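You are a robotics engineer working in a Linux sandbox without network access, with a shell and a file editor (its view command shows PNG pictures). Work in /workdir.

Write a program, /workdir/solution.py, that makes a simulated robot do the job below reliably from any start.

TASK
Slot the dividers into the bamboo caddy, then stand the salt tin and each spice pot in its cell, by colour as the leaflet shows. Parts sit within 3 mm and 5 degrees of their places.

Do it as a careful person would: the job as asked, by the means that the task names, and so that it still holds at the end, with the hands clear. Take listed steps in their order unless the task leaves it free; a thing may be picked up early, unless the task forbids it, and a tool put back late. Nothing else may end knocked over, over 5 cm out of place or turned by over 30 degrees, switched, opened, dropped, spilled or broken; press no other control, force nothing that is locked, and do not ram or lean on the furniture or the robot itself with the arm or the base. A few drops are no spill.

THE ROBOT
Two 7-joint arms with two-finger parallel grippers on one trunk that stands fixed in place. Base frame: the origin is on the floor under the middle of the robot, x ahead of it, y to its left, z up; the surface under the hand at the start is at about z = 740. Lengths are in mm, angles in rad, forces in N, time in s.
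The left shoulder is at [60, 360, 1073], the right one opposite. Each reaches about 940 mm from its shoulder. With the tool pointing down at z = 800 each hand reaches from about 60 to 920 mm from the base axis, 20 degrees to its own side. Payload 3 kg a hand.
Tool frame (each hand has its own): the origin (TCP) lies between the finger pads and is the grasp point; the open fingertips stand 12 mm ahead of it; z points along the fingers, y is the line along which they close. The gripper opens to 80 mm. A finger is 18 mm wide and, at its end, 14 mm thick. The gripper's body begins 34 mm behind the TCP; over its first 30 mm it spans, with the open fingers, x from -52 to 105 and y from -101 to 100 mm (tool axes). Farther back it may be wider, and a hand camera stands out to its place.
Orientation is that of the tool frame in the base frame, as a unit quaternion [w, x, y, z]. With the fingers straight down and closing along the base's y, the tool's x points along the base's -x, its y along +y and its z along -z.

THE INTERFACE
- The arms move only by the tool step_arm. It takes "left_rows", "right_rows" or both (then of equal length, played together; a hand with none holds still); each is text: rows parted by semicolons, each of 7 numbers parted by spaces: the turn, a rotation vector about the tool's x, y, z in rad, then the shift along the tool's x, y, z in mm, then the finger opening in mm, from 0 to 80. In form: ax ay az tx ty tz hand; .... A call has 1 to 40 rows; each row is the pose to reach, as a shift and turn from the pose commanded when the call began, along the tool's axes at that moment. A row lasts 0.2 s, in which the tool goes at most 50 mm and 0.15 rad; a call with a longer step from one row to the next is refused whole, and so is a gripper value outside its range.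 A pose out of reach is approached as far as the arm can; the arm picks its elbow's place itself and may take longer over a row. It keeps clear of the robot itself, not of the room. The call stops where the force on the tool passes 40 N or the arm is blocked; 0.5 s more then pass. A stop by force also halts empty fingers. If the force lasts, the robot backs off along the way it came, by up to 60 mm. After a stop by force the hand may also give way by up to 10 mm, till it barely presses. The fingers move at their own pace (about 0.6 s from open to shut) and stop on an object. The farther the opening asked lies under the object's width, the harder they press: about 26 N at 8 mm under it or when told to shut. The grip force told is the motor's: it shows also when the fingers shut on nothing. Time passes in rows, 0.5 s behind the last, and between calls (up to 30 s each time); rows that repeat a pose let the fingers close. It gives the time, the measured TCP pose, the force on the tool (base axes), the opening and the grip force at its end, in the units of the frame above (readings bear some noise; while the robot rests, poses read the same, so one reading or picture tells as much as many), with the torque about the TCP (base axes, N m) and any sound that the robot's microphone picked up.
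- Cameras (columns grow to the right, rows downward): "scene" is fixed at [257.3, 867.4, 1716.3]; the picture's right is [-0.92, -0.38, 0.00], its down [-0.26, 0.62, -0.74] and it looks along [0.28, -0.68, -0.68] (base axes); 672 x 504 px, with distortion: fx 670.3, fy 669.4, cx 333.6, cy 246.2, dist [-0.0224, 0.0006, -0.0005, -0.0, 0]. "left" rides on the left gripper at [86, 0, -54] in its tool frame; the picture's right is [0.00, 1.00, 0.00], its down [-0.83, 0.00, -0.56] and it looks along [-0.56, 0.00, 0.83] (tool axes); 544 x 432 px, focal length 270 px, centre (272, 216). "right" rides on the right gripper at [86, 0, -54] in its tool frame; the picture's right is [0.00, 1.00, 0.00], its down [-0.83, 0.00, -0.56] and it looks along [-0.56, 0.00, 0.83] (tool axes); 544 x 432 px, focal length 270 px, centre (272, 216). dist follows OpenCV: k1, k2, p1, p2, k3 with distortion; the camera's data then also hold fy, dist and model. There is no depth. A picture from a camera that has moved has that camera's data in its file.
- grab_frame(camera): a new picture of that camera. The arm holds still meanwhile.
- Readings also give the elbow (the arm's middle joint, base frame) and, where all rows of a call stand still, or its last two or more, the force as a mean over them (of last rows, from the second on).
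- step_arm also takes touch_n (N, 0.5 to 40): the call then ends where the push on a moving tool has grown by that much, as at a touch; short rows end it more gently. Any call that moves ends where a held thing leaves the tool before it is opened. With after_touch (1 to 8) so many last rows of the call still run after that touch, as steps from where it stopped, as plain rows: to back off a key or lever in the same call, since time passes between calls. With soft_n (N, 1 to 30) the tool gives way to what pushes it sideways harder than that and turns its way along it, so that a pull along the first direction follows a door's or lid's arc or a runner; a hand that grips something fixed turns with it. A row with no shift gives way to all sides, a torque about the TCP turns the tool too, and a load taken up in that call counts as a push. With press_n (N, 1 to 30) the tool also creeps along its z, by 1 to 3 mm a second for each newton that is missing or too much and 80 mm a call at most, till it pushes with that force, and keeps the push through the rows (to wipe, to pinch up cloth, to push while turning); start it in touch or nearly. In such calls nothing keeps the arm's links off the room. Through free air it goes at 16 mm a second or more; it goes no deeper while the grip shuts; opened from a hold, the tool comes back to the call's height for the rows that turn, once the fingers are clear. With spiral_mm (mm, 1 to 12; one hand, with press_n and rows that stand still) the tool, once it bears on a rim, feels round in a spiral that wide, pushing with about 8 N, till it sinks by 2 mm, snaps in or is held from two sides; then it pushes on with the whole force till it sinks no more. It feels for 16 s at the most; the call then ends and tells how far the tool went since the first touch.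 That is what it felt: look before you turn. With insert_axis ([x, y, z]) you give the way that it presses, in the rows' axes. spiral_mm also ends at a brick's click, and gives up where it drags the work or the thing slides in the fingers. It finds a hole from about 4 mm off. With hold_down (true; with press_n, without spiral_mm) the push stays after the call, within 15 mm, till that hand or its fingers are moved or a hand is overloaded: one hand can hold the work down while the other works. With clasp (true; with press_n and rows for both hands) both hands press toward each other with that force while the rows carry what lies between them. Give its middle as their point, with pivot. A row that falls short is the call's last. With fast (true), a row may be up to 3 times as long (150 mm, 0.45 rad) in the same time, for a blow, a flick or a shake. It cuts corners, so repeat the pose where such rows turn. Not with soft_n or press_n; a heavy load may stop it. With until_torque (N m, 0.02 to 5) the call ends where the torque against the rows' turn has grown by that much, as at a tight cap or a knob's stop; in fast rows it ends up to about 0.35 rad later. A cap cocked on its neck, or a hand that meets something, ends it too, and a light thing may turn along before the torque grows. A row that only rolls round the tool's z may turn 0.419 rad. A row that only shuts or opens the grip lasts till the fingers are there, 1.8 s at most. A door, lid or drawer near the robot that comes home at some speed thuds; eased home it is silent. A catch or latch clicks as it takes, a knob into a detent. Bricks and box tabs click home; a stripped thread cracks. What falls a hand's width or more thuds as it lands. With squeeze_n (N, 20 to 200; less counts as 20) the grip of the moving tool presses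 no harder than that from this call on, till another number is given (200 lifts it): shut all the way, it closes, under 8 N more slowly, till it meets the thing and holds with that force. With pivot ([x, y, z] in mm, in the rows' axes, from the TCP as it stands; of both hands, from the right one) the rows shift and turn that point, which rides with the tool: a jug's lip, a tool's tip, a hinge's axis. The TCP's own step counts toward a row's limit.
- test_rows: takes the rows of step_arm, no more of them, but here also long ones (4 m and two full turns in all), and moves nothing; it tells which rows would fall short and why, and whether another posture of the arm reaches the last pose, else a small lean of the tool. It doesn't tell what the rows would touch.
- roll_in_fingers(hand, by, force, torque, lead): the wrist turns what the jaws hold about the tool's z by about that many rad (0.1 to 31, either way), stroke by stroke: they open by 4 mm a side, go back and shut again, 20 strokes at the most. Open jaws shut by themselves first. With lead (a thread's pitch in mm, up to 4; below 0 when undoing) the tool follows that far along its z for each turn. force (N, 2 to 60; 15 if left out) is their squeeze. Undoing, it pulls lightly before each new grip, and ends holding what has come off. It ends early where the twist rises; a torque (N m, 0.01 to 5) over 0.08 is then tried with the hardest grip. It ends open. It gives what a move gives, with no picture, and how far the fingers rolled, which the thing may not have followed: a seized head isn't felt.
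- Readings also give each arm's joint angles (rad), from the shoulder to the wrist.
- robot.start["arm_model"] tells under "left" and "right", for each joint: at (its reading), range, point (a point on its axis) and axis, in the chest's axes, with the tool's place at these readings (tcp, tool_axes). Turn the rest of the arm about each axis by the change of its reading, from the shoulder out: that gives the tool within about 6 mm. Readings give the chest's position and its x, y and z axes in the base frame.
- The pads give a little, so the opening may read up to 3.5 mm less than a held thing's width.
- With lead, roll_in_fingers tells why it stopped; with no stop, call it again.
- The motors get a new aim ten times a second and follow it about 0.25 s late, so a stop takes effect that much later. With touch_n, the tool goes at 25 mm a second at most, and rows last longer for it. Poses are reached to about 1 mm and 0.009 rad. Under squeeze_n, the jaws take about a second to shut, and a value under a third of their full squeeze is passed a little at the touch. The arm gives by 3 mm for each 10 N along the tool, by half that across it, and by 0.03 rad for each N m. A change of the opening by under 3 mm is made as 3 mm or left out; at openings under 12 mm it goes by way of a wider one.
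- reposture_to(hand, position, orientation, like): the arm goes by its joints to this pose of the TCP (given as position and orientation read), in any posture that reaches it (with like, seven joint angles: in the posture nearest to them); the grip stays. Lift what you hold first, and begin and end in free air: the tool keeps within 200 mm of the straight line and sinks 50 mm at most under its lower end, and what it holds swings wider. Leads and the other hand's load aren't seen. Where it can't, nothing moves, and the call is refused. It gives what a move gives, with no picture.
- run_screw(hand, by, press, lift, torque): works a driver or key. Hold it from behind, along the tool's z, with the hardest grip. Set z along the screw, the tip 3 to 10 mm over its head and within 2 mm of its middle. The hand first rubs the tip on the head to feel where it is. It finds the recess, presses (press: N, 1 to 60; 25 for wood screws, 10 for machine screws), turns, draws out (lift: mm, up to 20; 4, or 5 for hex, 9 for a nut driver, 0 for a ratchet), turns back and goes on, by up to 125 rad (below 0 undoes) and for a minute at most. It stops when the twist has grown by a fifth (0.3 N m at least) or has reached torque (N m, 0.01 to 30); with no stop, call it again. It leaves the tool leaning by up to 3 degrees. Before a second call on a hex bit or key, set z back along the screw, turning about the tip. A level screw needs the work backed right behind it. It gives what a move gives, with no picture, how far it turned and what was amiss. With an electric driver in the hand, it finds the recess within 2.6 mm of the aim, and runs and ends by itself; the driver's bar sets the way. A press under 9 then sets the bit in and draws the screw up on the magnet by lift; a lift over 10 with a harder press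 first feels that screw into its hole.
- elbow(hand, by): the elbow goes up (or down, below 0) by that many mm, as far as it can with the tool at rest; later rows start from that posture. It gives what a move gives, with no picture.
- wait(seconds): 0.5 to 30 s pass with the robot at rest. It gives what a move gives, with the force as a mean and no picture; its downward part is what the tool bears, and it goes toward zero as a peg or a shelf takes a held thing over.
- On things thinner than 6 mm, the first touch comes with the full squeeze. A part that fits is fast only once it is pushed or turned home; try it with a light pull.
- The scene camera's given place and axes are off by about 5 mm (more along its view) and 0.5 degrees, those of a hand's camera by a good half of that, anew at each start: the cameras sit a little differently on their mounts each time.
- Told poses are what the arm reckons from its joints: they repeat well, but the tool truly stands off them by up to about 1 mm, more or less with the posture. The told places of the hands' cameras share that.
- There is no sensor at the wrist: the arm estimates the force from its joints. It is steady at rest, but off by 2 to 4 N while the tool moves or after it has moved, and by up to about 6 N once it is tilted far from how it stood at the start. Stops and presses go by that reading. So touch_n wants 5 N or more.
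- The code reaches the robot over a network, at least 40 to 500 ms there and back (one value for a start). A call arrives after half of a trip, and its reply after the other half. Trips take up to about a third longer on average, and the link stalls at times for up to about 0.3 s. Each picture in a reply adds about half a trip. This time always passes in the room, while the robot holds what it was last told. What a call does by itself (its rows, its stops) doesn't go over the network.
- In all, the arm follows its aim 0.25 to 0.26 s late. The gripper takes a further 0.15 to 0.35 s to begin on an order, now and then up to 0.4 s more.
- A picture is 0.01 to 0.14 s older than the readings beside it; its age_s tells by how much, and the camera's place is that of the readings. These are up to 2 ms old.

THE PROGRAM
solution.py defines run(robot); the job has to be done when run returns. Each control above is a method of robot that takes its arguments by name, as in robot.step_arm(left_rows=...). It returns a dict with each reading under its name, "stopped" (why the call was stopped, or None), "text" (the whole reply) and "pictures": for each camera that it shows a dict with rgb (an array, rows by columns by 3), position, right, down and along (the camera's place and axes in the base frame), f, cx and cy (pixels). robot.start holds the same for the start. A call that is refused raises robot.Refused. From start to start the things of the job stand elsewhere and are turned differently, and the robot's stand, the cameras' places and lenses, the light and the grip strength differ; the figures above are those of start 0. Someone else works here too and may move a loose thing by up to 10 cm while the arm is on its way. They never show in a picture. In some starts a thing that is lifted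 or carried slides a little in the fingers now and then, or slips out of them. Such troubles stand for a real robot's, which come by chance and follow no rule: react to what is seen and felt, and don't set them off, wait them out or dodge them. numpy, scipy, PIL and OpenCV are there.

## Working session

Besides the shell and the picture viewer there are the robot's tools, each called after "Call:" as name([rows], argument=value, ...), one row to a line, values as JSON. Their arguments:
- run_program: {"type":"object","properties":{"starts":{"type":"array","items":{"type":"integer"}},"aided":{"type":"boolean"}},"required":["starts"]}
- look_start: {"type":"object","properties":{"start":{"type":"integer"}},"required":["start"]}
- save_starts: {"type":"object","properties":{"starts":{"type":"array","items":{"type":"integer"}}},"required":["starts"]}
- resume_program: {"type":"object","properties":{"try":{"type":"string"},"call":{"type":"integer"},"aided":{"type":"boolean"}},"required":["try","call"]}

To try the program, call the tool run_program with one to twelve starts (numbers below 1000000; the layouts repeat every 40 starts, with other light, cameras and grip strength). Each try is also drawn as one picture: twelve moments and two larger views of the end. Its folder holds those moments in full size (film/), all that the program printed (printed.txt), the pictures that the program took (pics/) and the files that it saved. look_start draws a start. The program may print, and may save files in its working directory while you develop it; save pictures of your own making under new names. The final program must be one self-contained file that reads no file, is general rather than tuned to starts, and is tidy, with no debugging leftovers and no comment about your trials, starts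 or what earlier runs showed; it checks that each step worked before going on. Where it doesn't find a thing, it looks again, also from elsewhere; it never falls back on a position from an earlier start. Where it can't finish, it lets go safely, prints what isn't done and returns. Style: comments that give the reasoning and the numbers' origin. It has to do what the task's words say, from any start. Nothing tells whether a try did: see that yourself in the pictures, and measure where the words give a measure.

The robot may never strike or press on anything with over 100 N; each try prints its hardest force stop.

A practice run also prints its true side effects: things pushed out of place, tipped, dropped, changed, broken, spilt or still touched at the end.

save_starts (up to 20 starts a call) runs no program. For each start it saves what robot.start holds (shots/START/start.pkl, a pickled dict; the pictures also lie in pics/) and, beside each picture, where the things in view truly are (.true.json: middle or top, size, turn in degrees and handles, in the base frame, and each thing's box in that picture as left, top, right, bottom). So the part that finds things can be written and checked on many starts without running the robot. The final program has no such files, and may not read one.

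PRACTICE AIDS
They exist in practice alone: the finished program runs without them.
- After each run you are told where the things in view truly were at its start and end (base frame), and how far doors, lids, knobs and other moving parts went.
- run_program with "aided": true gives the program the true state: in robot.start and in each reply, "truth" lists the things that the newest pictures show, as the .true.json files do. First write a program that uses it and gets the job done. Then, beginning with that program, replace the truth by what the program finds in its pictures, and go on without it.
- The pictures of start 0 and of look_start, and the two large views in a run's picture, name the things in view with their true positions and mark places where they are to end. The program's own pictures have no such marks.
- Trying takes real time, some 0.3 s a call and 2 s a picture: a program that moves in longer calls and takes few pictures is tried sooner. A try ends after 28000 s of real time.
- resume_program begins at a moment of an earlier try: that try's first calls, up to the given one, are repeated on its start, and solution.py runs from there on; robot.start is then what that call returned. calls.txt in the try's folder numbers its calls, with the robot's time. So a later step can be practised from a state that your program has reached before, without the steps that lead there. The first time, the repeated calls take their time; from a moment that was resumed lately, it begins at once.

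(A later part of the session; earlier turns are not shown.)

View /workdir/runs/019_start15/film.png

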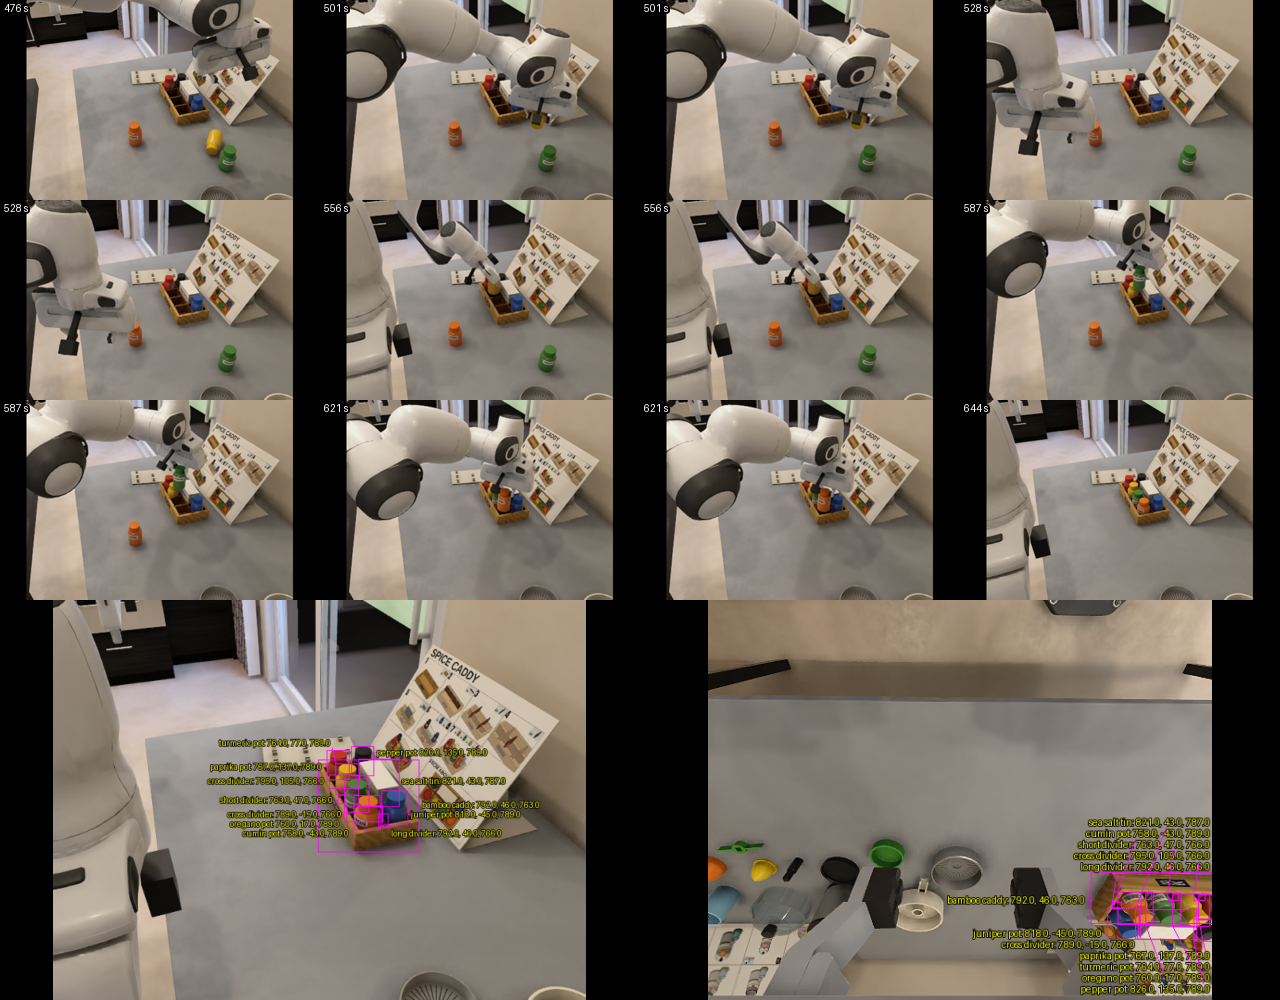

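Call:
run_program(starts=[0,38,4,6,7,9,10,11,12,13,14,30], aided=true)

```text
start 0: the program ran to its end; ended at 522 s after 305 calls; force stops 0; side effects: none; picture: runs/020_start0/film.png
truly, at the start (base frame, mm): bamboo caddy middle [711.0, 3.0, 763.0], turned -83.0 degrees; long divider middle [705.0, 300.0, 768.0], turned -2.0 degrees; cross divider middle [653.0, 257.0, 768.0], turned -2.0 degrees; cross divider middle [651.0, 212.0, 768.0], turned -2.0 degrees; short divider middle [785.0, 229.0, 768.0], turned -2.0 degrees; paprika pot middle [561.0, -326.0, 783.0], turned -31.0 degrees; turmeric pot middle [761.0, -189.0, 783.0], turned 133.0 degrees; oregano pot middle [655.0, -344.0, 783.0], turned -58.0 degrees; cumin pot middle [481.0, -69.0, 783.0], turned -150.0 degrees; pepper pot middle [597.0, -201.0, 783.0], turned -146.0 degrees; juniper pot middle [417.0, -215.0, 783.0], turned 118.0 degrees; sea salt tin middle [570.0, 35.0, 781.0], turned 100.0 degrees; pulp strainer middle [595.0, -480.0, 755.0], turned -90.0 degrees; divider holder middle [703.0, 255.0, 749.0], turned -92.0 degrees
truly, at the end (base frame, mm): bamboo caddy middle [712.0, 3.0, 763.0], turned -83.0 degrees; long divider middle [712.0, 2.0, 766.0], turned -83.0 degrees; cross divider middle [705.0, 62.0, 766.0], turned 7.0 degrees; cross divider middle [719.0, -57.0, 766.0], turned 7.0 degrees; short divider middle [683.0, -1.0, 766.0], turned 6.0 degrees; paprika pot middle [672.0, 88.0, 789.0], turned -65.0 degrees; turmeric pot middle [680.0, 29.0, 789.0], turned 112.0 degrees; oregano pot middle [686.0, -32.0, 789.0], turned 49.0 degrees; cumin pot middle [692.0, -90.0, 789.0], turned -171.0 degrees; pepper pot middle [731.0, 96.0,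 789.0], turned -141.0 degrees; juniper pot middle [751.0, -84.0, 789.0], turned 159.0 degrees; sea salt tin middle [742.0, 5.0, 787.0], turned 96.0 degrees; pulp strainer middle [595.0, -480.0, 755.0], turned -90.0 degrees; drip dish middle [555.0, -625.0, 749.0], turned -90.0 degrees
Trying again: the blue pot does not sit in its place.
Done.
[305 calls, 99 pictures, robot 522.2 s, real 1200 s]

start 38: the program ran to its end; ended at 553 s after 309 calls; force stops 0; side effects: none; picture: runs/020_start38/film.png
truly, at the start (base frame, mm): bamboo caddy middle [783.0, 151.0, 763.0], turned -89.0 degrees; long divider middle [688.0, 461.0, 768.0], turned -24.0 degrees; cross divider middle [624.0, 441.0, 768.0], turned -24.0 degrees; cross divider middle [606.0, 400.0, 768.0], turned -24.0 degrees; short divider middle [737.0, 366.0, 768.0], turned -24.0 degrees; paprika pot middle [810.0, -206.0, 783.0], turned -43.0 degrees; turmeric pot middle [853.0, -60.0, 783.0], turned -169.0 degrees; oregano pot middle [949.0, -176.0, 783.0], turned 23.0 degrees; cumin pot middle [649.0, 143.0, 783.0], turned -2.0 degrees; pepper pot middle [742.0, -48.0, 783.0], turned -74.0 degrees; juniper pot middle [622.0, 62.0, 783.0], turned -78.0 degrees; sea salt tin middle [520.0, 156.0, 781.0], turned 170.0 degrees; pulp strainer middle [695.0, -280.0, 755.0], turned -90.0 degrees; drip dish middle [655.0, -425.0, 749.0], turned -90.0 degrees; divider holder middle [670.0, 420.0, 749.0], turned -114.0 degrees; spouted juice bowl middle [816.0, -371.0, 762.0], turned -102.0 degrees
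truly, at the end (base frame, mm): bamboo caddy middle [783.0, 150.0, 763.0], turned -89.0 degrees; long divider middle [783.0, 150.0, 766.0], turned -89.0 degrees; cross divider middle [782.0, 210.0, 766.0], turned 1.0 degrees; cross divider middle [784.0, 90.0, 766.0], turned 1.0 degrees; short divider middle [754.0, 150.0, 766.0], turned 1.0 degrees; paprika pot middle [751.0, 240.0, 789.0], turned 50.0 degrees; turmeric pot middle [752.0, 180.0, 789.0], turned -150.0 degrees; oregano pot middle [753.0, 120.0, 789.0], turned 46.0 degrees; cumin pot middle [754.0, 60.0, 789.0], turned 25.0 degrees; pepper pot middle [812.0, 241.0, 789.0], turned -114.0 degrees; juniper pot middle [814.0, 60.0, 789.0], turned -78.0 degrees; sea salt tin middle [813.0, 150.0, 787.0], turned 91.0 degrees; drip dish middle [655.0, -425.0, 749.0], turned -90.0 degrees; divider holder middle [670.0, 420.0, 749.0], turned -115.0 degrees
Done.
[309 calls, 95 pictures, robot 553.2 s, real 1239 s]

start 4: the program ran to its end; ended at 614 s after 333 calls; force stops 0; side effects: none; picture: runs/020_start4/film.png
truly, at the start (base frame, mm): bamboo caddy middle [686.0, -15.0, 763.0], turned -89.0 degrees; long divider middle [684.0, 282.0, 768.0], turned -29.0 degrees; cross divider middle [619.0, 267.0, 768.0], turned -29.0 degrees; cross divider middle [597.0, 227.0, 768.0], turned -29.0 degrees; short divider middle [725.0, 183.0, 768.0], turned -29.0 degrees; paprika pot middle [609.0, -328.0, 783.0], turned -97.0 degrees; turmeric pot middle [796.0, -199.0, 783.0], turned -130.0 degrees; oregano pot middle [782.0, -336.0, 783.0], turned -128.0 degrees; cumin pot middle [529.0, -130.0, 783.0], turned -141.0 degrees; pepper pot middle [678.0, -189.0, 783.0], turned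 90.0 degrees; juniper pot middle [426.0, -153.0, 783.0], turned 63.0 degrees; sea salt tin middle [488.0, 45.0, 781.0], turned 44.0 degrees; divider holder middle [663.0, 243.0, 749.0], turned -119.0 degrees; pulp strainer middle [595.0, -480.0, 755.0], turned -90.0 degrees; leaflet middle [933.0, 66.0, 873.0], turned -92.0 degrees
truly, at the end (base frame, mm): bamboo caddy middle [686.0, -15.0, 763.0], turned -89.0 degrees; long divider middle [687.0, -14.0, 766.0], turned -89.0 degrees; cross divider middle [687.0, -74.0, 766.0], turned -179.0 degrees; cross divider middle [686.0, 45.0, 766.0], turned 1.0 degrees; short divider middle [658.0, -15.0, 766.0], turned 1.0 degrees; paprika pot middle [656.0, 75.0, 789.0], turned 7.0 degrees; turmeric pot middle [656.0, 14.0, 789.0], turned 150.0 degrees; oregano pot middle [657.0, -45.0, 789.0], turned -151.0 degrees; cumin pot middle [658.0, -106.0, 789.0], turned -170.0 degrees; pepper pot middle [717.0, 75.0, 789.0], turned 106.0 degrees; juniper pot middle [718.0, -105.0, 789.0], turned 66.0 degrees; sea salt tin middle [717.0, -15.0, 787.0], turned 90.0 degrees; pulp strainer middle [595.0, -480.0, 755.0], turned -90.0 degrees; drip dish middle [555.0, -625.0, 749.0], turned -90.0 degrees
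Trying again: the black pot is not where it was.
Trying again: the right arm did not arrive: it fell short.
Trying again: the right arm cannot unwind: it found no way there; nothing moved.
Trying again: the green pot is not where it was.
Done.
[333 calls, 102 pictures, robot 613.7 s, real 1357 s]

start 6: the program ran to its end; ended at 507 s after 305 calls; force stops 0; side effects: none; picture: runs/020_start6/film.png
truly, at the start (base frame, mm): bamboo caddy middle [683.0, 2.0, 763.0], turned -91.0 degrees; long divider middle [691.0, 285.0, 768.0], turned -11.0 degrees; cross divider middle [633.0, 250.0, 768.0], turned -11.0 degrees; cross divider middle [625.0, 206.0, 768.0], turned -11.0 degrees; short divider middle [760.0, 203.0, 768.0], turned -11.0 degrees; paprika pot middle [525.0, -316.0, 783.0], turned -144.0 degrees; turmeric pot middle [871.0, -262.0, 783.0], turned 86.0 degrees; oregano pot middle [624.0, -292.0, 783.0], turned 100.0 degrees; cumin pot middle [522.0, -19.0, 783.0], turned 137.0 degrees; pepper pot middle [708.0, -186.0, 783.0], turned 21.0 degrees; juniper pot middle [527.0, -104.0, 783.0], turned -160.0 degrees; sea salt tin middle [479.0, 91.0, 781.0], turned -110.0 degrees; pulp strainer middle [595.0, -430.0, 755.0], turned -90.0 degrees; divider holder middle [682.0, 241.0, 749.0], turned -101.0 degrees; drip dish middle [555.0, -575.0, 749.0], turned -90.0 degrees; spouted juice bowl middle [716.0, -521.0, 762.0], turned -102.0 degrees
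truly, at the end (base frame, mm): bamboo caddy middle [683.0, 2.0, 763.0], turned -91.0 degrees; long divider middle [683.0, 2.0, 766.0], turned -91.0 degrees; cross divider middle [682.0, -59.0, 766.0], turned -1.0 degrees; cross divider middle [684.0, 61.0, 766.0], turned -1.0 degrees; short divider middle [654.0, 2.0, 766.0], turned -1.0 degrees; paprika pot middle [655.0, 92.0, 789.0], turned -44.0 degrees; turmeric pot middle [653.0, 32.0, 789.0], turned 96.0 degrees; oregano pot middle [653.0, -27.0, 789.0], turned 81.0 degrees; cumin pot middle [652.0, -88.0, 789.0], turned 92.0 degrees; pepper pot middle [715.0, 91.0, 789.0], turned 35.0 degrees; juniper pot middle [711.0, -89.0, 789.0], turned -149.0 degrees; sea salt tin middle [713.0, 1.0, 787.0], turned -91.0 degrees; pulp strainer middle [595.0, -430.0, 755.0], turned -90.0 degrees; drip dish middle [555.0, -575.0, 749.0], turned -90.0 degrees
Trying again: the left cross divider cannot be made out in the fingers.
Done.
[305 calls, 100 pictures, robot 506.9 s, real 1210 s]

start 7: the program ran to its end; ended at 666 s after 353 calls; force stops 0; side effects: none; picture: runs/020_start7/film.png
truly, at the start (base frame, mm): bamboo caddy middle [707.0, 8.0, 763.0], turned -78.0 degrees; long divider middle [599.0, 307.0, 768.0], turned -19.0 degrees; cross divider middle [537.0, 281.0, 768.0], turned -19.0 degrees; cross divider middle [522.0, 239.0, 768.0], turned -19.0 degrees; short divider middle [655.0, 217.0, 768.0], turned -19.0 degrees; paprika pot middle [604.0, -310.0, 783.0], turned -37.0 degrees; turmeric pot middle [749.0, -189.0, 783.0], turned 49.0 degrees; oregano pot middle [693.0, -275.0, 783.0], turned 32.0 degrees; cumin pot middle [405.0, -118.0, 783.0], turned -31.0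 degrees; pepper pot middle [541.0, -115.0, 783.0], turned -161.0 degrees; juniper pot middle [437.0, -220.0, 783.0], turned -84.0 degrees; sea salt tin middle [491.0, -29.0, 781.0], turned -11.0 degrees; divider holder middle [584.0, 265.0, 749.0], turned -109.0 degrees; pulp strainer middle [595.0, -430.0, 755.0], turned -90.0 degrees
truly, at the end (base frame, mm): bamboo caddy middle [708.0, 7.0, 763.0], turned -79.0 degrees; long divider middle [708.0, 7.0, 766.0], turned -79.0 degrees; cross divider middle [697.0, 66.0, 766.0], turned 11.0 degrees; cross divider middle [720.0, -51.0, 766.0], turned -169.0 degrees; short divider middle [680.0, 1.0, 766.0], turned 11.0 degrees; paprika pot middle [661.0, 91.0, 789.0], turned -56.0 degrees; turmeric pot middle [673.0, 31.0, 789.0], turned 155.0 degrees; oregano pot middle [684.0, -27.0, 789.0], turned 147.0 degrees; cumin pot middle [696.0, -87.0, 789.0], turned -48.0 degrees; pepper pot middle [720.0, 101.0, 789.0], turned -164.0 degrees; juniper pot middle [754.0, -75.0, 789.0], turned -50.0 degrees; sea salt tin middle [738.0, 12.0, 787.0], turned -79.0 degrees; pulp strainer middle [595.0, -430.0, 755.0], turned -90.0 degrees; drip dish middle [555.0, -575.0, 749.0], turned -90.0 degrees; divider holder middle [584.0, 264.0, 749.0], turned -110.0 degrees
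Trying again: the right cross divider has caught on the rim.
Trying again: the left arm did not arrive: stopped in row 10 (left hand): the held thing left the tool; the commanded pose is now the measured one.
Trying again: the right arm did not arrive: stopped in row 5 (right hand): the held thing left the tool; the commanded pose is now the measured one.
Trying again: the right arm did not arrive: it fell short.
Trying again: the right arm cannot unwind: it found no way there; nothing moved.
Done.
[353 calls, 112 pictures, robot 665.7 s, real 1512 s]

start 9: the program ran to its end; ended at 522 s after 287 calls; force stops 0; side effects: none; picture: runs/020_start9/film.png
truly, at the start (base frame, mm): bamboo caddy middle [654.0, 39.0, 763.0], turned -83.0 degrees; long divider middle [643.0, 345.0, 768.0], turned 16.0 degrees; cross divider middle [607.0, 288.0, 768.0], turned 16.0 degrees; cross divider middle [619.0, 245.0, 768.0], turned 16.0 degrees; short divider middle [741.0, 303.0, 768.0], turned 16.0 degrees; paprika pot middle [631.0, -292.0, 783.0], turned -74.0 degrees; turmeric pot middle [764.0, -191.0, 783.0], turned -130.0 degrees; oregano pot middle [713.0, -291.0, 783.0], turned -131.0 degrees; cumin pot middle [525.0, -61.0, 783.0], turned 112.0 degrees; pepper pot middle [621.0, -149.0, 783.0], turned 102.0 degrees; juniper pot middle [384.0, -188.0, 783.0], turned -124.0 degrees; sea salt tin middle [468.0, 133.0, 781.0], turned 55.0 degrees; divider holder middle [655.0, 301.0, 749.0], turned -74.0 degrees; pulp strainer middle [595.0, -430.0, 755.0], turned -90.0 degrees
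truly, at the end (base frame, mm): bamboo caddy middle [655.0, 39.0, 763.0], turned -83.0 degrees; long divider middle [655.0, 39.0, 766.0], turned -83.0 degrees; cross divider middle [663.0, -20.0, 766.0], turned 7.0 degrees; cross divider middle [647.0, 98.0, 766.0], turned 7.0 degrees; short divider middle [626.0, 35.0, 766.0], turned 7.0 degrees; paprika pot middle [613.0, 124.0, 789.0], turned -102.0 degrees; turmeric pot middle [622.0, 65.0, 789.0], turned -32.0 degrees; oregano pot middle [629.0, 6.0, 789.0], turned -151.0 degrees; cumin pot middle [637.0, -54.0, 789.0], turned 79.0 degrees; pepper pot middle [673.0, 132.0, 789.0], turned 112.0 degrees; juniper pot middle [696.0, -46.0, 789.0], turned -98.0 degrees; sea salt tin middle [685.0, 43.0, 787.0], turned 98.0 degrees; pulp strainer middle [595.0, -430.0, 755.0], turned -90.0 degrees; drip dish middle [555.0, -575.0, 749.0], turned -90.0 degrees
Done.
[287 calls, 92 pictures, robot 521.4 s, real 1199 s]

start 10: the program ran to its end; ended at 524 s after 293 calls; force stops 0; side effects: none; picture: runs/020_start10/film.png
truly, at the start (base frame, mm): bamboo caddy middle [707.0, 124.0, 763.0], turned -86.0 degrees; long divider middle [672.0, 434.0, 768.0], turned -5.0 degrees; cross divider middle [619.0, 394.0, 768.0], turned -5.0 degrees; cross divider middle [615.0, 349.0, 768.0], turned -5.0 degrees; short divider middle [750.0, 361.0, 768.0], turned -5.0 degrees; paprika pot middle [592.0, -203.0, 783.0], turned 111.0 degrees; turmeric pot middle [732.0, -90.0, 783.0], turned -164.0 degrees; oregano pot middle [677.0, -173.0, 783.0], turned -173.0 degrees; cumin pot middle [511.0, 57.0, 783.0], turned -99.0 degrees; pepper pot middle [626.0, -80.0, 783.0], turned 144.0 degrees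; juniper pot middle [481.0, -29.0, 783.0], turned -22.0 degrees; sea salt tin middle [571.0, 240.0, 781.0], turned 87.0 degrees; divider holder middle [669.0, 389.0, 749.0], turned -95.0 degrees; pulp strainer middle [595.0, -330.0, 755.0], turned -90.0 degrees; drip dish middle [555.0, -475.0, 749.0], turned -90.0 degrees; spouted juice bowl middle [716.0, -421.0, 762.0], turned -102.0 degrees
truly, at the end (base frame, mm): bamboo caddy middle [708.0, 124.0, 763.0], turned -86.0 degrees; long divider middle [708.0, 124.0, 766.0], turned -86.0 degrees; cross divider middle [704.0, 184.0, 766.0], turned 4.0 degrees; cross divider middle [712.0, 64.0, 766.0], turned 4.0 degrees; short divider middle [679.0, 122.0, 766.0], turned 4.0 degrees; paprika pot middle [673.0, 212.0, 789.0], turned 171.0 degrees; turmeric pot middle [677.0, 152.0, 789.0], turned 168.0 degrees; oregano pot middle [680.0, 91.0, 789.0], turned 154.0 degrees; cumin pot middle [684.0, 33.0, 789.0], turned -140.0 degrees; pepper pot middle [732.0, 216.0, 789.0], turned 143.0 degrees; juniper pot middle [744.0, 36.0, 789.0], turned -25.0 degrees; sea salt tin middle [739.0, 126.0, 787.0], turned 94.0 degrees; drip dish middle [555.0, -475.0, 749.0], turned -90.0 degrees; pulp strainer middle [595.0, -330.0, 755.0], turned -90.0 degrees; divider holder middle [669.0, 390.0, 749.0], turned -94.0 degrees
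Done.
[293 calls, 92 pictures, robot 523.9 s, real 1212 s]

start 11: the program ran to its end; ended at 570 s after 294 calls; force stops 0; side effects: none; picture: runs/020_start11/film.png
truly, at the start (base frame, mm): bamboo caddy middle [757.0, -42.0, 763.0], turned -91.0 degrees; long divider middle [736.0, 252.0, 768.0], turned 22.0 degrees; cross divider middle [707.0, 192.0, 768.0], turned 22.0 degrees; cross divider middle [724.0, 150.0, 768.0], turned 22.0 degrees; short divider middle [839.0, 222.0, 768.0], turned 22.0 degrees; paprika pot middle [811.0, -385.0, 783.0], turned 122.0 degrees; turmeric pot middle [863.0, -213.0, 783.0], turned -1.0 degrees; oregano pot middle [874.0, -295.0, 783.0], turned -168.0 degrees; cumin pot middle [590.0, -138.0, 783.0], turned -137.0 degrees; pepper pot middle [781.0, -266.0, 783.0], turned -62.0 degrees; juniper pot middle [673.0, -233.0, 783.0], turned -83.0 degrees; sea salt tin middle [586.0, -22.0, 781.0], turned -179.0 degrees; divider holder middle [753.0, 211.0, 749.0], turned -68.0 degrees; pulp strainer middle [695.0, -480.0, 755.0], turned -90.0 degrees
truly, at the end (base frame, mm): bamboo caddy middle [756.0, -42.0, 763.0], turned -90.0 degrees; long divider middle [756.0, -43.0, 766.0], turned 90.0 degrees; cross divider middle [757.0, 17.0, 766.0], turned 179.0 degrees; cross divider middle [756.0, -103.0, 766.0], turned -1.0 degrees; short divider middle [728.0, -43.0, 766.0], turned -1.0 degrees; paprika pot middle [726.0, 48.0, 789.0], turned 95.0 degrees; turmeric pot middle [727.0, -12.0, 789.0], turned 26.0 degrees; oregano pot middle [727.0, -72.0, 789.0], turned -146.0 degrees; cumin pot middle [727.0, -132.0, 789.0], turned -158.0 degrees; pepper pot middle [787.0, 47.0, 789.0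], turned -50.0 degrees; juniper pot middle [785.0, -132.0, 789.0], turned -46.0 degrees; sea salt tin middle [787.0, -42.0, 787.0], turned -91.0 degrees
Trying again: the right arm did not arrive: it fell short.
Done.
[294 calls, 93 pictures, robot 569.4 s, real 1278 s]

start 12: the program ran to its end; ended at 483 s after 291 calls; force stops 0; side effects: none; picture: runs/020_start12/film.png
truly, at the start (base frame, mm): bamboo caddy middle [746.0, 17.0, 763.0], turned -87.0 degrees; long divider middle [679.0, 342.0, 768.0], turned -7.0 degrees; cross divider middle [624.0, 304.0, 768.0], turned -7.0 degrees; cross divider middle [618.0, 259.0, 768.0], turned -7.0 degrees; short divider middle [754.0, 265.0, 768.0], turned -7.0 degrees; paprika pot middle [506.0, -308.0, 783.0], turned -46.0 degrees; turmeric pot middle [772.0, -181.0, 783.0], turned -94.0 degrees; oregano pot middle [875.0, -269.0, 783.0], turned -95.0 degrees; cumin pot middle [584.0, -46.0, 783.0], turned -169.0 degrees; pepper pot middle [645.0, -222.0, 783.0], turned 11.0 degrees; juniper pot middle [480.0, -68.0, 783.0], turned 86.0 degrees; sea salt tin middle [541.0, 58.0, 781.0], turned 172.0 degrees; pulp strainer middle [645.0, -430.0, 755.0], turned -90.0 degrees; divider holder middle [674.0, 297.0, 749.0], turned -97.0 degrees; drip dish middle [605.0, -575.0, 749.0], turned -90.0 degrees; spouted juice bowl middle [766.0, -521.0, 762.0], turned -102.0 degrees
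truly, at the end (base frame, mm): bamboo caddy middle [748.0, 17.0, 763.0], turned -87.0 degrees; long divider middle [748.0, 17.0, 766.0], turned -87.0 degrees; cross divider middle [745.0, 77.0, 766.0], turned 3.0 degrees; cross divider middle [752.0, -43.0, 766.0], turned -177.0 degrees; short divider middle [719.0, 16.0, 766.0], turned 3.0 degrees; paprika pot middle [714.0, 106.0, 789.0], turned -19.0 degrees; turmeric pot middle [717.0, 45.0, 789.0], turned -118.0 degrees; oregano pot middle [721.0, -14.0, 789.0], turned -70.0 degrees; cumin pot middle [724.0, -74.0, 789.0], turned 165.0 degrees; pepper pot middle [773.0, 110.0, 789.0], turned -32.0 degrees; juniper pot middle [783.0, -71.0, 789.0], turned 102.0 degrees; sea salt tin middle [779.0, 19.0, 787.0], turned 93.0 degrees; pulp strainer middle [645.0, -430.0, 755.0], turned -90.0 degrees; drip dish middle [605.0, -575.0, 749.0], turned -90.0 degrees
Done.
[291 calls, 92 pictures, robot 483.3 s, real 1146 s]

start 13: the program ran to its end; ended at 629 s after 316 calls; force stops 0; side effects: none; picture: runs/020_start13/film.png
truly, at the start (base frame, mm): bamboo caddy middle [773.0, -4.0, 763.0], turned -87.0 degrees; long divider middle [601.0, 277.0, 768.0], turned -10.0 degrees; cross divider middle [544.0, 241.0, 768.0], turned -10.0 degrees; cross divider middle [537.0, 196.0, 768.0], turned -10.0 degrees; short divider middle [672.0, 197.0, 768.0], turned -10.0 degrees; paprika pot middle [688.0, -294.0, 783.0], turned 124.0 degrees; turmeric pot middle [773.0, -188.0, 783.0], turned -96.0 degrees; oregano pot middle [796.0, -311.0, 783.0], turned 65.0 degrees; cumin pot middle [618.0, -72.0, 783.0], turned -71.0 degrees; pepper pot middle [691.0, -197.0, 783.0], turned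 -68.0 degrees; juniper pot middle [476.0, -166.0, 783.0], turned -125.0 degrees; sea salt tin middle [596.0, 44.0, 781.0], turned 44.0 degrees; divider holder middle [594.0, 233.0, 749.0], turned -100.0 degrees; pulp strainer middle [645.0, -430.0, 755.0], turned -90.0 degrees; leaflet middle [987.0, -21.0, 873.0], turned -88.0 degrees
truly, at the end (base frame, mm): bamboo caddy middle [773.0, -4.0, 763.0], turned -87.0 degrees; long divider middle [774.0, -3.0, 766.0], turned -87.0 degrees; cross divider middle [777.0, -63.0, 766.0], turned 3.0 degrees; cross divider middle [771.0, 56.0, 766.0], turned -177.0 degrees; short divider middle [745.0, -5.0, 766.0], turned 3.0 degrees; paprika pot middle [740.0, 85.0, 789.0], turned 85.0 degrees; turmeric pot middle [743.0, 25.0, 789.0], turned -121.0 degrees; oregano pot middle [746.0, -34.0, 789.0], turned 167.0 degrees; cumin pot middle [749.0, -95.0, 789.0], turned -132.0 degrees; pepper pot middle [799.0, 89.0, 789.0], turned -119.0 degrees; juniper pot middle [808.0, -92.0, 789.0], turned -110.0 degrees; sea salt tin middle [804.0, -3.0, 787.0], turned 93.0 degrees; pulp strainer middle [645.0, -430.0, 755.0], turned -90.0 degrees; drip dish middle [605.0, -575.0, 749.0], turned -90.0 degrees; divider holder middle [594.0, 233.0, 749.0], turned -99.0 degrees
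Trying again: the left arm did not arrive: stopped in row 6 (left hand): the held thing left the tool; the commanded pose is now the measured one.
Trying again: the right arm did not arrive: stopped in row 6 (right hand): the held thing left the tool; the commanded pose is now the measured one.
Done.
[316 calls, 100 pictures, robot 628.6 s, real 1382 s]

start 14: the program ran to its end; ended at 682 s after 387 calls; force stops 0; side effects: none; picture: runs/020_start14/film.png
truly, at the start (base frame, mm): bamboo caddy middle [739.0, 119.0, 763.0], turned -98.0 degrees; long divider middle [713.0, 438.0, 768.0], turned 24.0 degrees; cross divider middle [685.0, 377.0, 768.0], turned 24.0 degrees; cross divider middle [703.0, 336.0, 768.0], turned 24.0 degrees; short divider middle [816.0, 410.0, 768.0], turned 24.0 degrees; paprika pot middle [600.0, -152.0, 783.0], turned -38.0 degrees; turmeric pot middle [808.0, -103.0, 783.0], turned -56.0 degrees; oregano pot middle [710.0, -215.0, 783.0], turned -86.0 degrees; cumin pot middle [485.0, 141.0, 783.0], turned -162.0 degrees; pepper pot middle [707.0, -104.0, 783.0], turned -71.0 degrees; juniper pot middle [583.0, -59.0, 783.0], turned 92.0 degrees; sea salt tin middle [569.0, 200.0, 781.0], turned 83.0 degrees; pulp strainer middle [645.0, -330.0, 755.0], turned -90.0 degrees; divider holder middle [731.0, 397.0, 749.0], turned -66.0 degrees
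truly, at the end (base frame, mm): bamboo caddy middle [691.0, 133.0, 763.0], turned -86.0 degrees; long divider middle [692.0, 134.0, 766.0], turned -86.0 degrees; cross divider middle [696.0, 74.0, 766.0], turned 4.0 degrees; cross divider middle [687.0, 193.0, 766.0], turned 4.0 degrees; short divider middle [663.0, 131.0, 766.0], turned 4.0 degrees; paprika pot middle [657.0, 222.0, 789.0], turned 21.0 degrees; turmeric pot middle [660.0, 162.0, 789.0], turned -63.0 degrees; oregano pot middle [664.0, 101.0, 789.0], turned 13.0 degrees; cumin pot middle [668.0, 42.0, 789.0], turned 149.0 degrees; pepper pot middle [715.0, 225.0, 789.0], turned -109.0 degrees; juniper pot middle [727.0, 46.0, 789.0], turned 96.0 degrees; sea salt tin middle [722.0, 135.0, 787.0], turned 94.0 degrees; drip dish middle [605.0, -475.0, 749.0], turned -90.0 degrees; pulp strainer middle [645.0, -330.0, 755.0], turned -90.0 degrees
Trying again: the left cross divider has met something over the rim.
Trying again: the left cross divider cannot be made out in the fingers.
Trying again: the left cross divider cannot be made out in the fingers.
Trying again: the left cross divider cannot be made out in the fingers.
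Trying again: the left cross divider cannot be made out in the fingers.
Trying again: the left cross divider has caught on the rim.
Trying again: the salt tin is not where it was.
Done.
[387 calls, 129 pictures, robot 682.0 s, real 1541 s]

start 30: the program ran to its end; ended at 242 s after 111 calls; force stops 0; side effects: none; picture: runs/020_start30/film.png
truly, at the start (base frame, mm): bamboo caddy middle [794.0, 107.0, 763.0], turned -113.0 degrees; long divider middle [755.0, 417.0, 768.0], turned -14.0 degrees; cross divider middle [696.0, 386.0, 768.0], turned -14.0 degrees; cross divider middle [684.0, 342.0, 768.0], turned -14.0 degrees; short divider middle [819.0, 332.0, 768.0], turned -14.0 degrees; paprika pot middle [575.0, -230.0, 783.0], turned -119.0 degrees; turmeric pot middle [852.0, -95.0, 783.0], turned -92.0 degrees; oregano pot middle [823.0, -220.0, 783.0], turned 26.0 degrees; cumin pot middle [502.0, -47.0, 783.0], turned 79.0 degrees; pepper pot middle [742.0, -133.0, 783.0], turned -70.0 degrees; juniper pot middle [609.0, -110.0, 783.0], turned 62.0 degrees; sea salt tin middle [583.0, 51.0, 781.0], turned 38.0 degrees; pulp strainer middle [695.0, -330.0, 755.0], turned -90.0 degrees; drip dish middle [655.0, -475.0, 749.0], turned -90.0 degrees; divider holder middle [744.0, 374.0, 749.0], turned -104.0 degrees; spouted juice bowl middle [816.0, -421.0, 762.0], turned -102.0 degrees
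truly, at the end (base frame, mm): bamboo caddy middle [794.0, 107.0, 763.0], turned -113.0 degrees; long divider middle [372.0, 197.0, 743.0], turned -67.0 degrees; cross divider middle [696.0, 386.0, 768.0], turned -14.0 degrees; cross divider middle [684.0, 342.0, 768.0], turned -14.0 degrees; short divider middle [819.0, 332.0, 768.0], turned -14.0 degrees; paprika pot middle [575.0, -230.0, 783.0], turned -119.0 degrees; turmeric pot middle [852.0, -95.0, 783.0], turned -92.0 degrees; oregano pot middle [823.0, -220.0, 783.0], turned 26.0 degrees; cumin pot middle [502.0, -47.0, 783.0], turned 79.0 degrees; pepper pot middle [742.0, -133.0, 783.0], turned -70.0 degrees; juniper pot middle [609.0, -110.0, 783.0], turned 62.0 degrees; sea salt tin middle [583.0, 51.0, 781.0], turned 38.0 degrees; drip dish middle [655.0, -475.0, 749.0], turned -90.0 degrees
Trying again: the caddy has not been found.
Trying again: the right arm did not arrive: it fell short.
Trying again: the right arm did not arrive: it fell short.
Trying again: the right arm did not arrive: it fell short.
Trying again: the right arm did not arrive: it fell short.
Trying again: the right arm did not arrive: it fell short.
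Trying again: the right arm did not arrive: it fell short.
Trying again: the right arm did not arrive: it fell short.
Trying again: the right arm did not arrive: it fell short.
Trying again: the left arm did not arrive: stopped in row 19 (left hand): the arm was blocked (hand on something outside); the commanded pose is now the measured one.
Trying again: the right arm did not arrive: it fell short.
Not done. Not in the caddy: long divider, left cross divider, right cross divider, short divider, salt tin, black pot, blue pot, red pot, yellow pot, green pot, orange pot
[111 calls, 33 pictures, robot 242.2 s, real 640 s]
```

```bash
cd /workdir && ls && wc -l parts/* && cat parts/40_arm.py
```

```text
build.sh
dev
parts
pics
runs
shots
solution.py
start0
tab.py
  152 parts/10_geometry.py
  102 parts/20_parts.py
  247 parts/30_vision.py
  119 parts/35_search.py
  169 parts/40_arm.py
  156 parts/50_plan.py
  178 parts/55_bench.py
  467 parts/60_job.py
 1590 total
# ----------------------------------------------------------------------------
# The arms
# ----------------------------------------------------------------------------

FINGERS_DOWN = pose(turn=(0, np.pi, 0))      # with the camera toward the robot
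# From the arm's model: upper arm and forearm are 327 and 392 mm long, the forearm's own axis
# dips 12 degrees more than its line, and the wrist lies 207 mm behind the TCP and 88 mm to its side.
UPPER_ARM, FOREARM, FOREARM_DIP, WRIST_BACK, WRIST_ASIDE = 327.0, 392.0, np.radians(12), 207.0, 88.0
FULL_STRETCH = UPPER_ARM + FOREARM
ROLL_RANGE, BEND_RANGE = 2.86, 0.576         # of the last joint either way, and of the wrist backward
SPARE = 8.0                                  # of the stretch, kept for corrections
ROW_SHIFT, ROW_TURN = 40.0, 0.13             # a little under what a row may ask
HIGH_Z = 1060.0                              # about where the hands start, clear of everything
TOUCH = 7.0                                  # clear of the 2 to 4 N by which the force is off in motion


class Trouble(Exception):
    """A step did not go as planned, so the table has to be looked at again."""


def hand_pose(position, yaw=0.0, pitch=0.0, spin=0.0):
    """Fingers down, pitched about the line along which they close, then spun about themselves."""
    return pose(position, (0, 0, yaw)) @ pose(turn=(0, pitch, 0)) @ pose(turn=(0, 0, spin)) @ FINGERS_DOWN


def apart(first, second):
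    """The distance and the angle between two poses."""
    return np.linalg.norm(twist(inverse(first) @ second).reshape(2, 3), axis=1)


class Arm:
    def __init__(self, robot, hand):
        self.robot, self.hand = robot, hand
        self.side = 1 if hand == "left" else -1
        self.shoulder = np.array(robot.start["chest position"]) + (60, 360 * self.side, 0)
        self.opening = 80.0
        self.load, self.held = None, None      # the thing in the fingers, its pose in the tool's frame
        self.span = 0.0                        # and its width between them
        self._read(robot.start)
        self.ranges = np.array(robot.start["arm_model"][hand]["range"])
        self.easy_posture = robot.start["arm_model"][hand]["at"]       # elbow up, fingers down
        self.aim = self.tool                   # the pose last commanded, from which rows count
        self.camera = Camera(inverse(self.tool) @ told_pose(robot.start["pictures"][hand]))

    def _read(self, reply):
        w, x, y, z = reply[self.hand + "_orientation"]
        self.tool = pose(reply[self.hand + "_position"], Rotation.from_quat((x, y, z, w)).as_rotvec())
        self.width, self.joints = reply[self.hand + "_grip_width"], np.array(reply[self.hand + "_joint angles"])

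    def holds(self):
        """Whether the fingers stand at the load's width. The pads give by up to 3.5 mm."""
        return abs(self.width - self.span) < 4

    def bearing(self, point):
        return np.arctan2(point[1] - self.shoulder[1], point[0] - self.shoulder[0])

    def roll(self, tool):
        """How far the last joint stands from the middle of its range, which lies 45 degrees inward."""
        yaw = np.arctan2(-tool[0, 1], tool[1, 1])
        return wrap(yaw - self.bearing(tool[:3, 3]) + self.side * np.pi / 4)

    def wrist(self, tool):
        """Where the wrist lies, from the shoulder, with the elbow up."""
        axis = tool[:3, 2]
        flange = tool[:3, 3] - WRIST_BACK * axis - self.shoulder
        outward = unit(flange * (1, 1, 0))
        return flange - WRIST_ASIDE * unit(outward - (outward @ axis) * axis)

    def stretch(self, tool):
        return np.linalg.norm(self.wrist(tool))

    def bend(self, tool):
        """How far the wrist bends backward, as it does when the hand leans out close to the trunk."""
        wrist, length = self.wrist(tool), min(self.stretch(tool), FULL_STRETCH)
        dip = FOREARM_DIP - np.arcsin(unit(wrist)[2]) + np.arccos((FOREARM ** 2 + length ** 2 - UPPER_ARM ** 2) / (2 * FOREARM * length))
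        return dip - np.arctan2(-tool[2, 2], tool[:3, 2] @ unit(wrist * (1, 1, 0)))

    def reaches(self, tool, spare=SPARE):
        return (240 < self.stretch(tool) < FULL_STRETCH - spare
                and abs(self.roll(tool)) < ROLL_RANGE - 0.2 and self.bend(tool) < BEND_RANGE - 0.2)

    def line(self, start, end, step=ROW_SHIFT):
        """Poses on the straight way to the end, turning the way round that the last joint allows."""
        yaw = self.roll(end) - self.roll(start) + wrap(self.bearing(end[:3, 3]) - self.bearing(start[:3, 3]))
        rest = twist(inverse(pose(turn=(0, 0, yaw)) @ start) @ end)[3:]
        shift = end[:3, 3] - start[:3, 3]
        count = int(max(np.linalg.norm(shift) / step, (abs(yaw) + np.linalg.norm(rest)) / ROW_TURN)) + 1
        facing = shifted(start, -start[:3, 3])
        return [pose(start[:3, 3] + part * shift, (0, 0, part * yaw)) @ facing @ pose(turn=part * rest)
                for part in np.arange(1, count + 1) / count]

    def rows(self, poses):
        steps = (twist(inverse(self.aim) @ place) for place in poses)
        text = "; ".join(" ".join(f"{value:.5f}" for value in (*step[3:], *step[:3], self.opening)) for step in steps)
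        return {self.hand + "_rows": text}

    def meets_other(self, goal):
        """Whether the robot would hold this arm back from the other on the straight way to the goal."""
        return "other arm" in self.robot.test_rows(**self.rows(self.line(self.aim, goal, 20)))["text"]

    def follow(self, poses, **options):
        """Play poses as rows. Gives the reason if the last one was not reached, else None."""
        while poses:
            # A call takes 40 rows, and a rotation vector wraps at half a turn.
            batch = list(itertools.takewhile(lambda place: apart(self.aim, place)[1] < 2.8, poses[:40]))
            try:
                reply = self.robot.step_arm(**self.rows(batch), **options)
            except self.robot.Refused as refusal:
                raise Trouble(f"a move of the {self.hand} arm was refused: {refusal}") from refusal
            self._read(reply)
            self.aim, poses = batch[-1], poses[len(batch):]
            # After a stop, or where the arm fell short, the rows count from where it stands.
            short = apart(self.aim, self.tool)
            if reply["stopped"] or (short > (2.5, 0.02)).any():
                self.aim = self.tool
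            if reply["stopped"] or (short > (6, 0.06)).any():
                return reply["stopped"] or "it fell short"
        return None

    def move(self, *waypoints, step=ROW_SHIFT, **options):
        """Go through free air. The arm lags a row and a bit behind, so it rests at each corner."""
        poses, start = [], self.aim
        for end in waypoints:
            poses += self.line(start, end, step) + [end]
            start = end
        stopped = self.follow(poses, **options)
        if stopped:
            raise Trouble(f"the {self.hand} arm did not arrive: {stopped}")

    def unwind(self):
        """Where a joint has run to its end, as the arm swung its elbow round, take up an easy posture again."""
        if np.abs(self.ranges - self.joints[:, None]).min() > 0.1:
            return
        x, y, _ = self.tool[:3, 3]
        goal = hand_pose((np.clip(x, 450, 600), y, HIGH_Z), self.bearing((x, y)))
        self.follow(self.line(self.aim, at_height(self.aim, HIGH_Z)))       # as far as it can, for the tool may sink on its way
        try:
            self._read(self.robot.reposture_to(hand=self.hand, position=goal[:3, 3].tolist(), like=self.easy_posture,
                                               orientation=np.roll(Rotation.from_matrix(goal[:3, :3]).as_quat(), 1).tolist()))
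        except self.robot.Refused as refusal:
            raise Trouble(f"the {self.hand} arm cannot unwind: {refusal}") from refusal
        self.aim = self.tool

    def feel_down(self, z, force=TOUCH, step=5.0):
        """Sink until the TCP is at this height or the push has grown by force. Gives what is left of the way."""
        self.follow(self.line(self.aim, shifted(self.aim, (0, 0, z - self.tool[2, 3])), step), touch_n=force)
        return self.tool[2, 3] - z

    def centre(self, point, target):
        """Shift level until a point of the tool stands over the target.

        The arm takes up its aim in steps of about 1 mm, so half of that is the best to be had,
        and the aim is nudged by less than a step so that the right one is not skipped.
        """
        for _ in range(5):
            miss = (target - apply(self.tool, point)) * (1, 1, 0)
            if np.abs(miss).max() < 0.55:
                break
            miss *= np.abs(miss) > 0.4
            self.follow([shifted(self.aim, np.sign(miss) * np.maximum(np.abs(miss) - 0.5, 0.5))] * 2)

        self.opening = float(opening)
        self.follow([self.aim] * 2)

    def look(self):
        picture = Picture(self.robot.grab_frame(camera=self.hand)["pictures"][self.hand], self.camera, self.width)
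        self.tool = picture.tool       # the same pose as the readings, but told with more digits
        return picture
```

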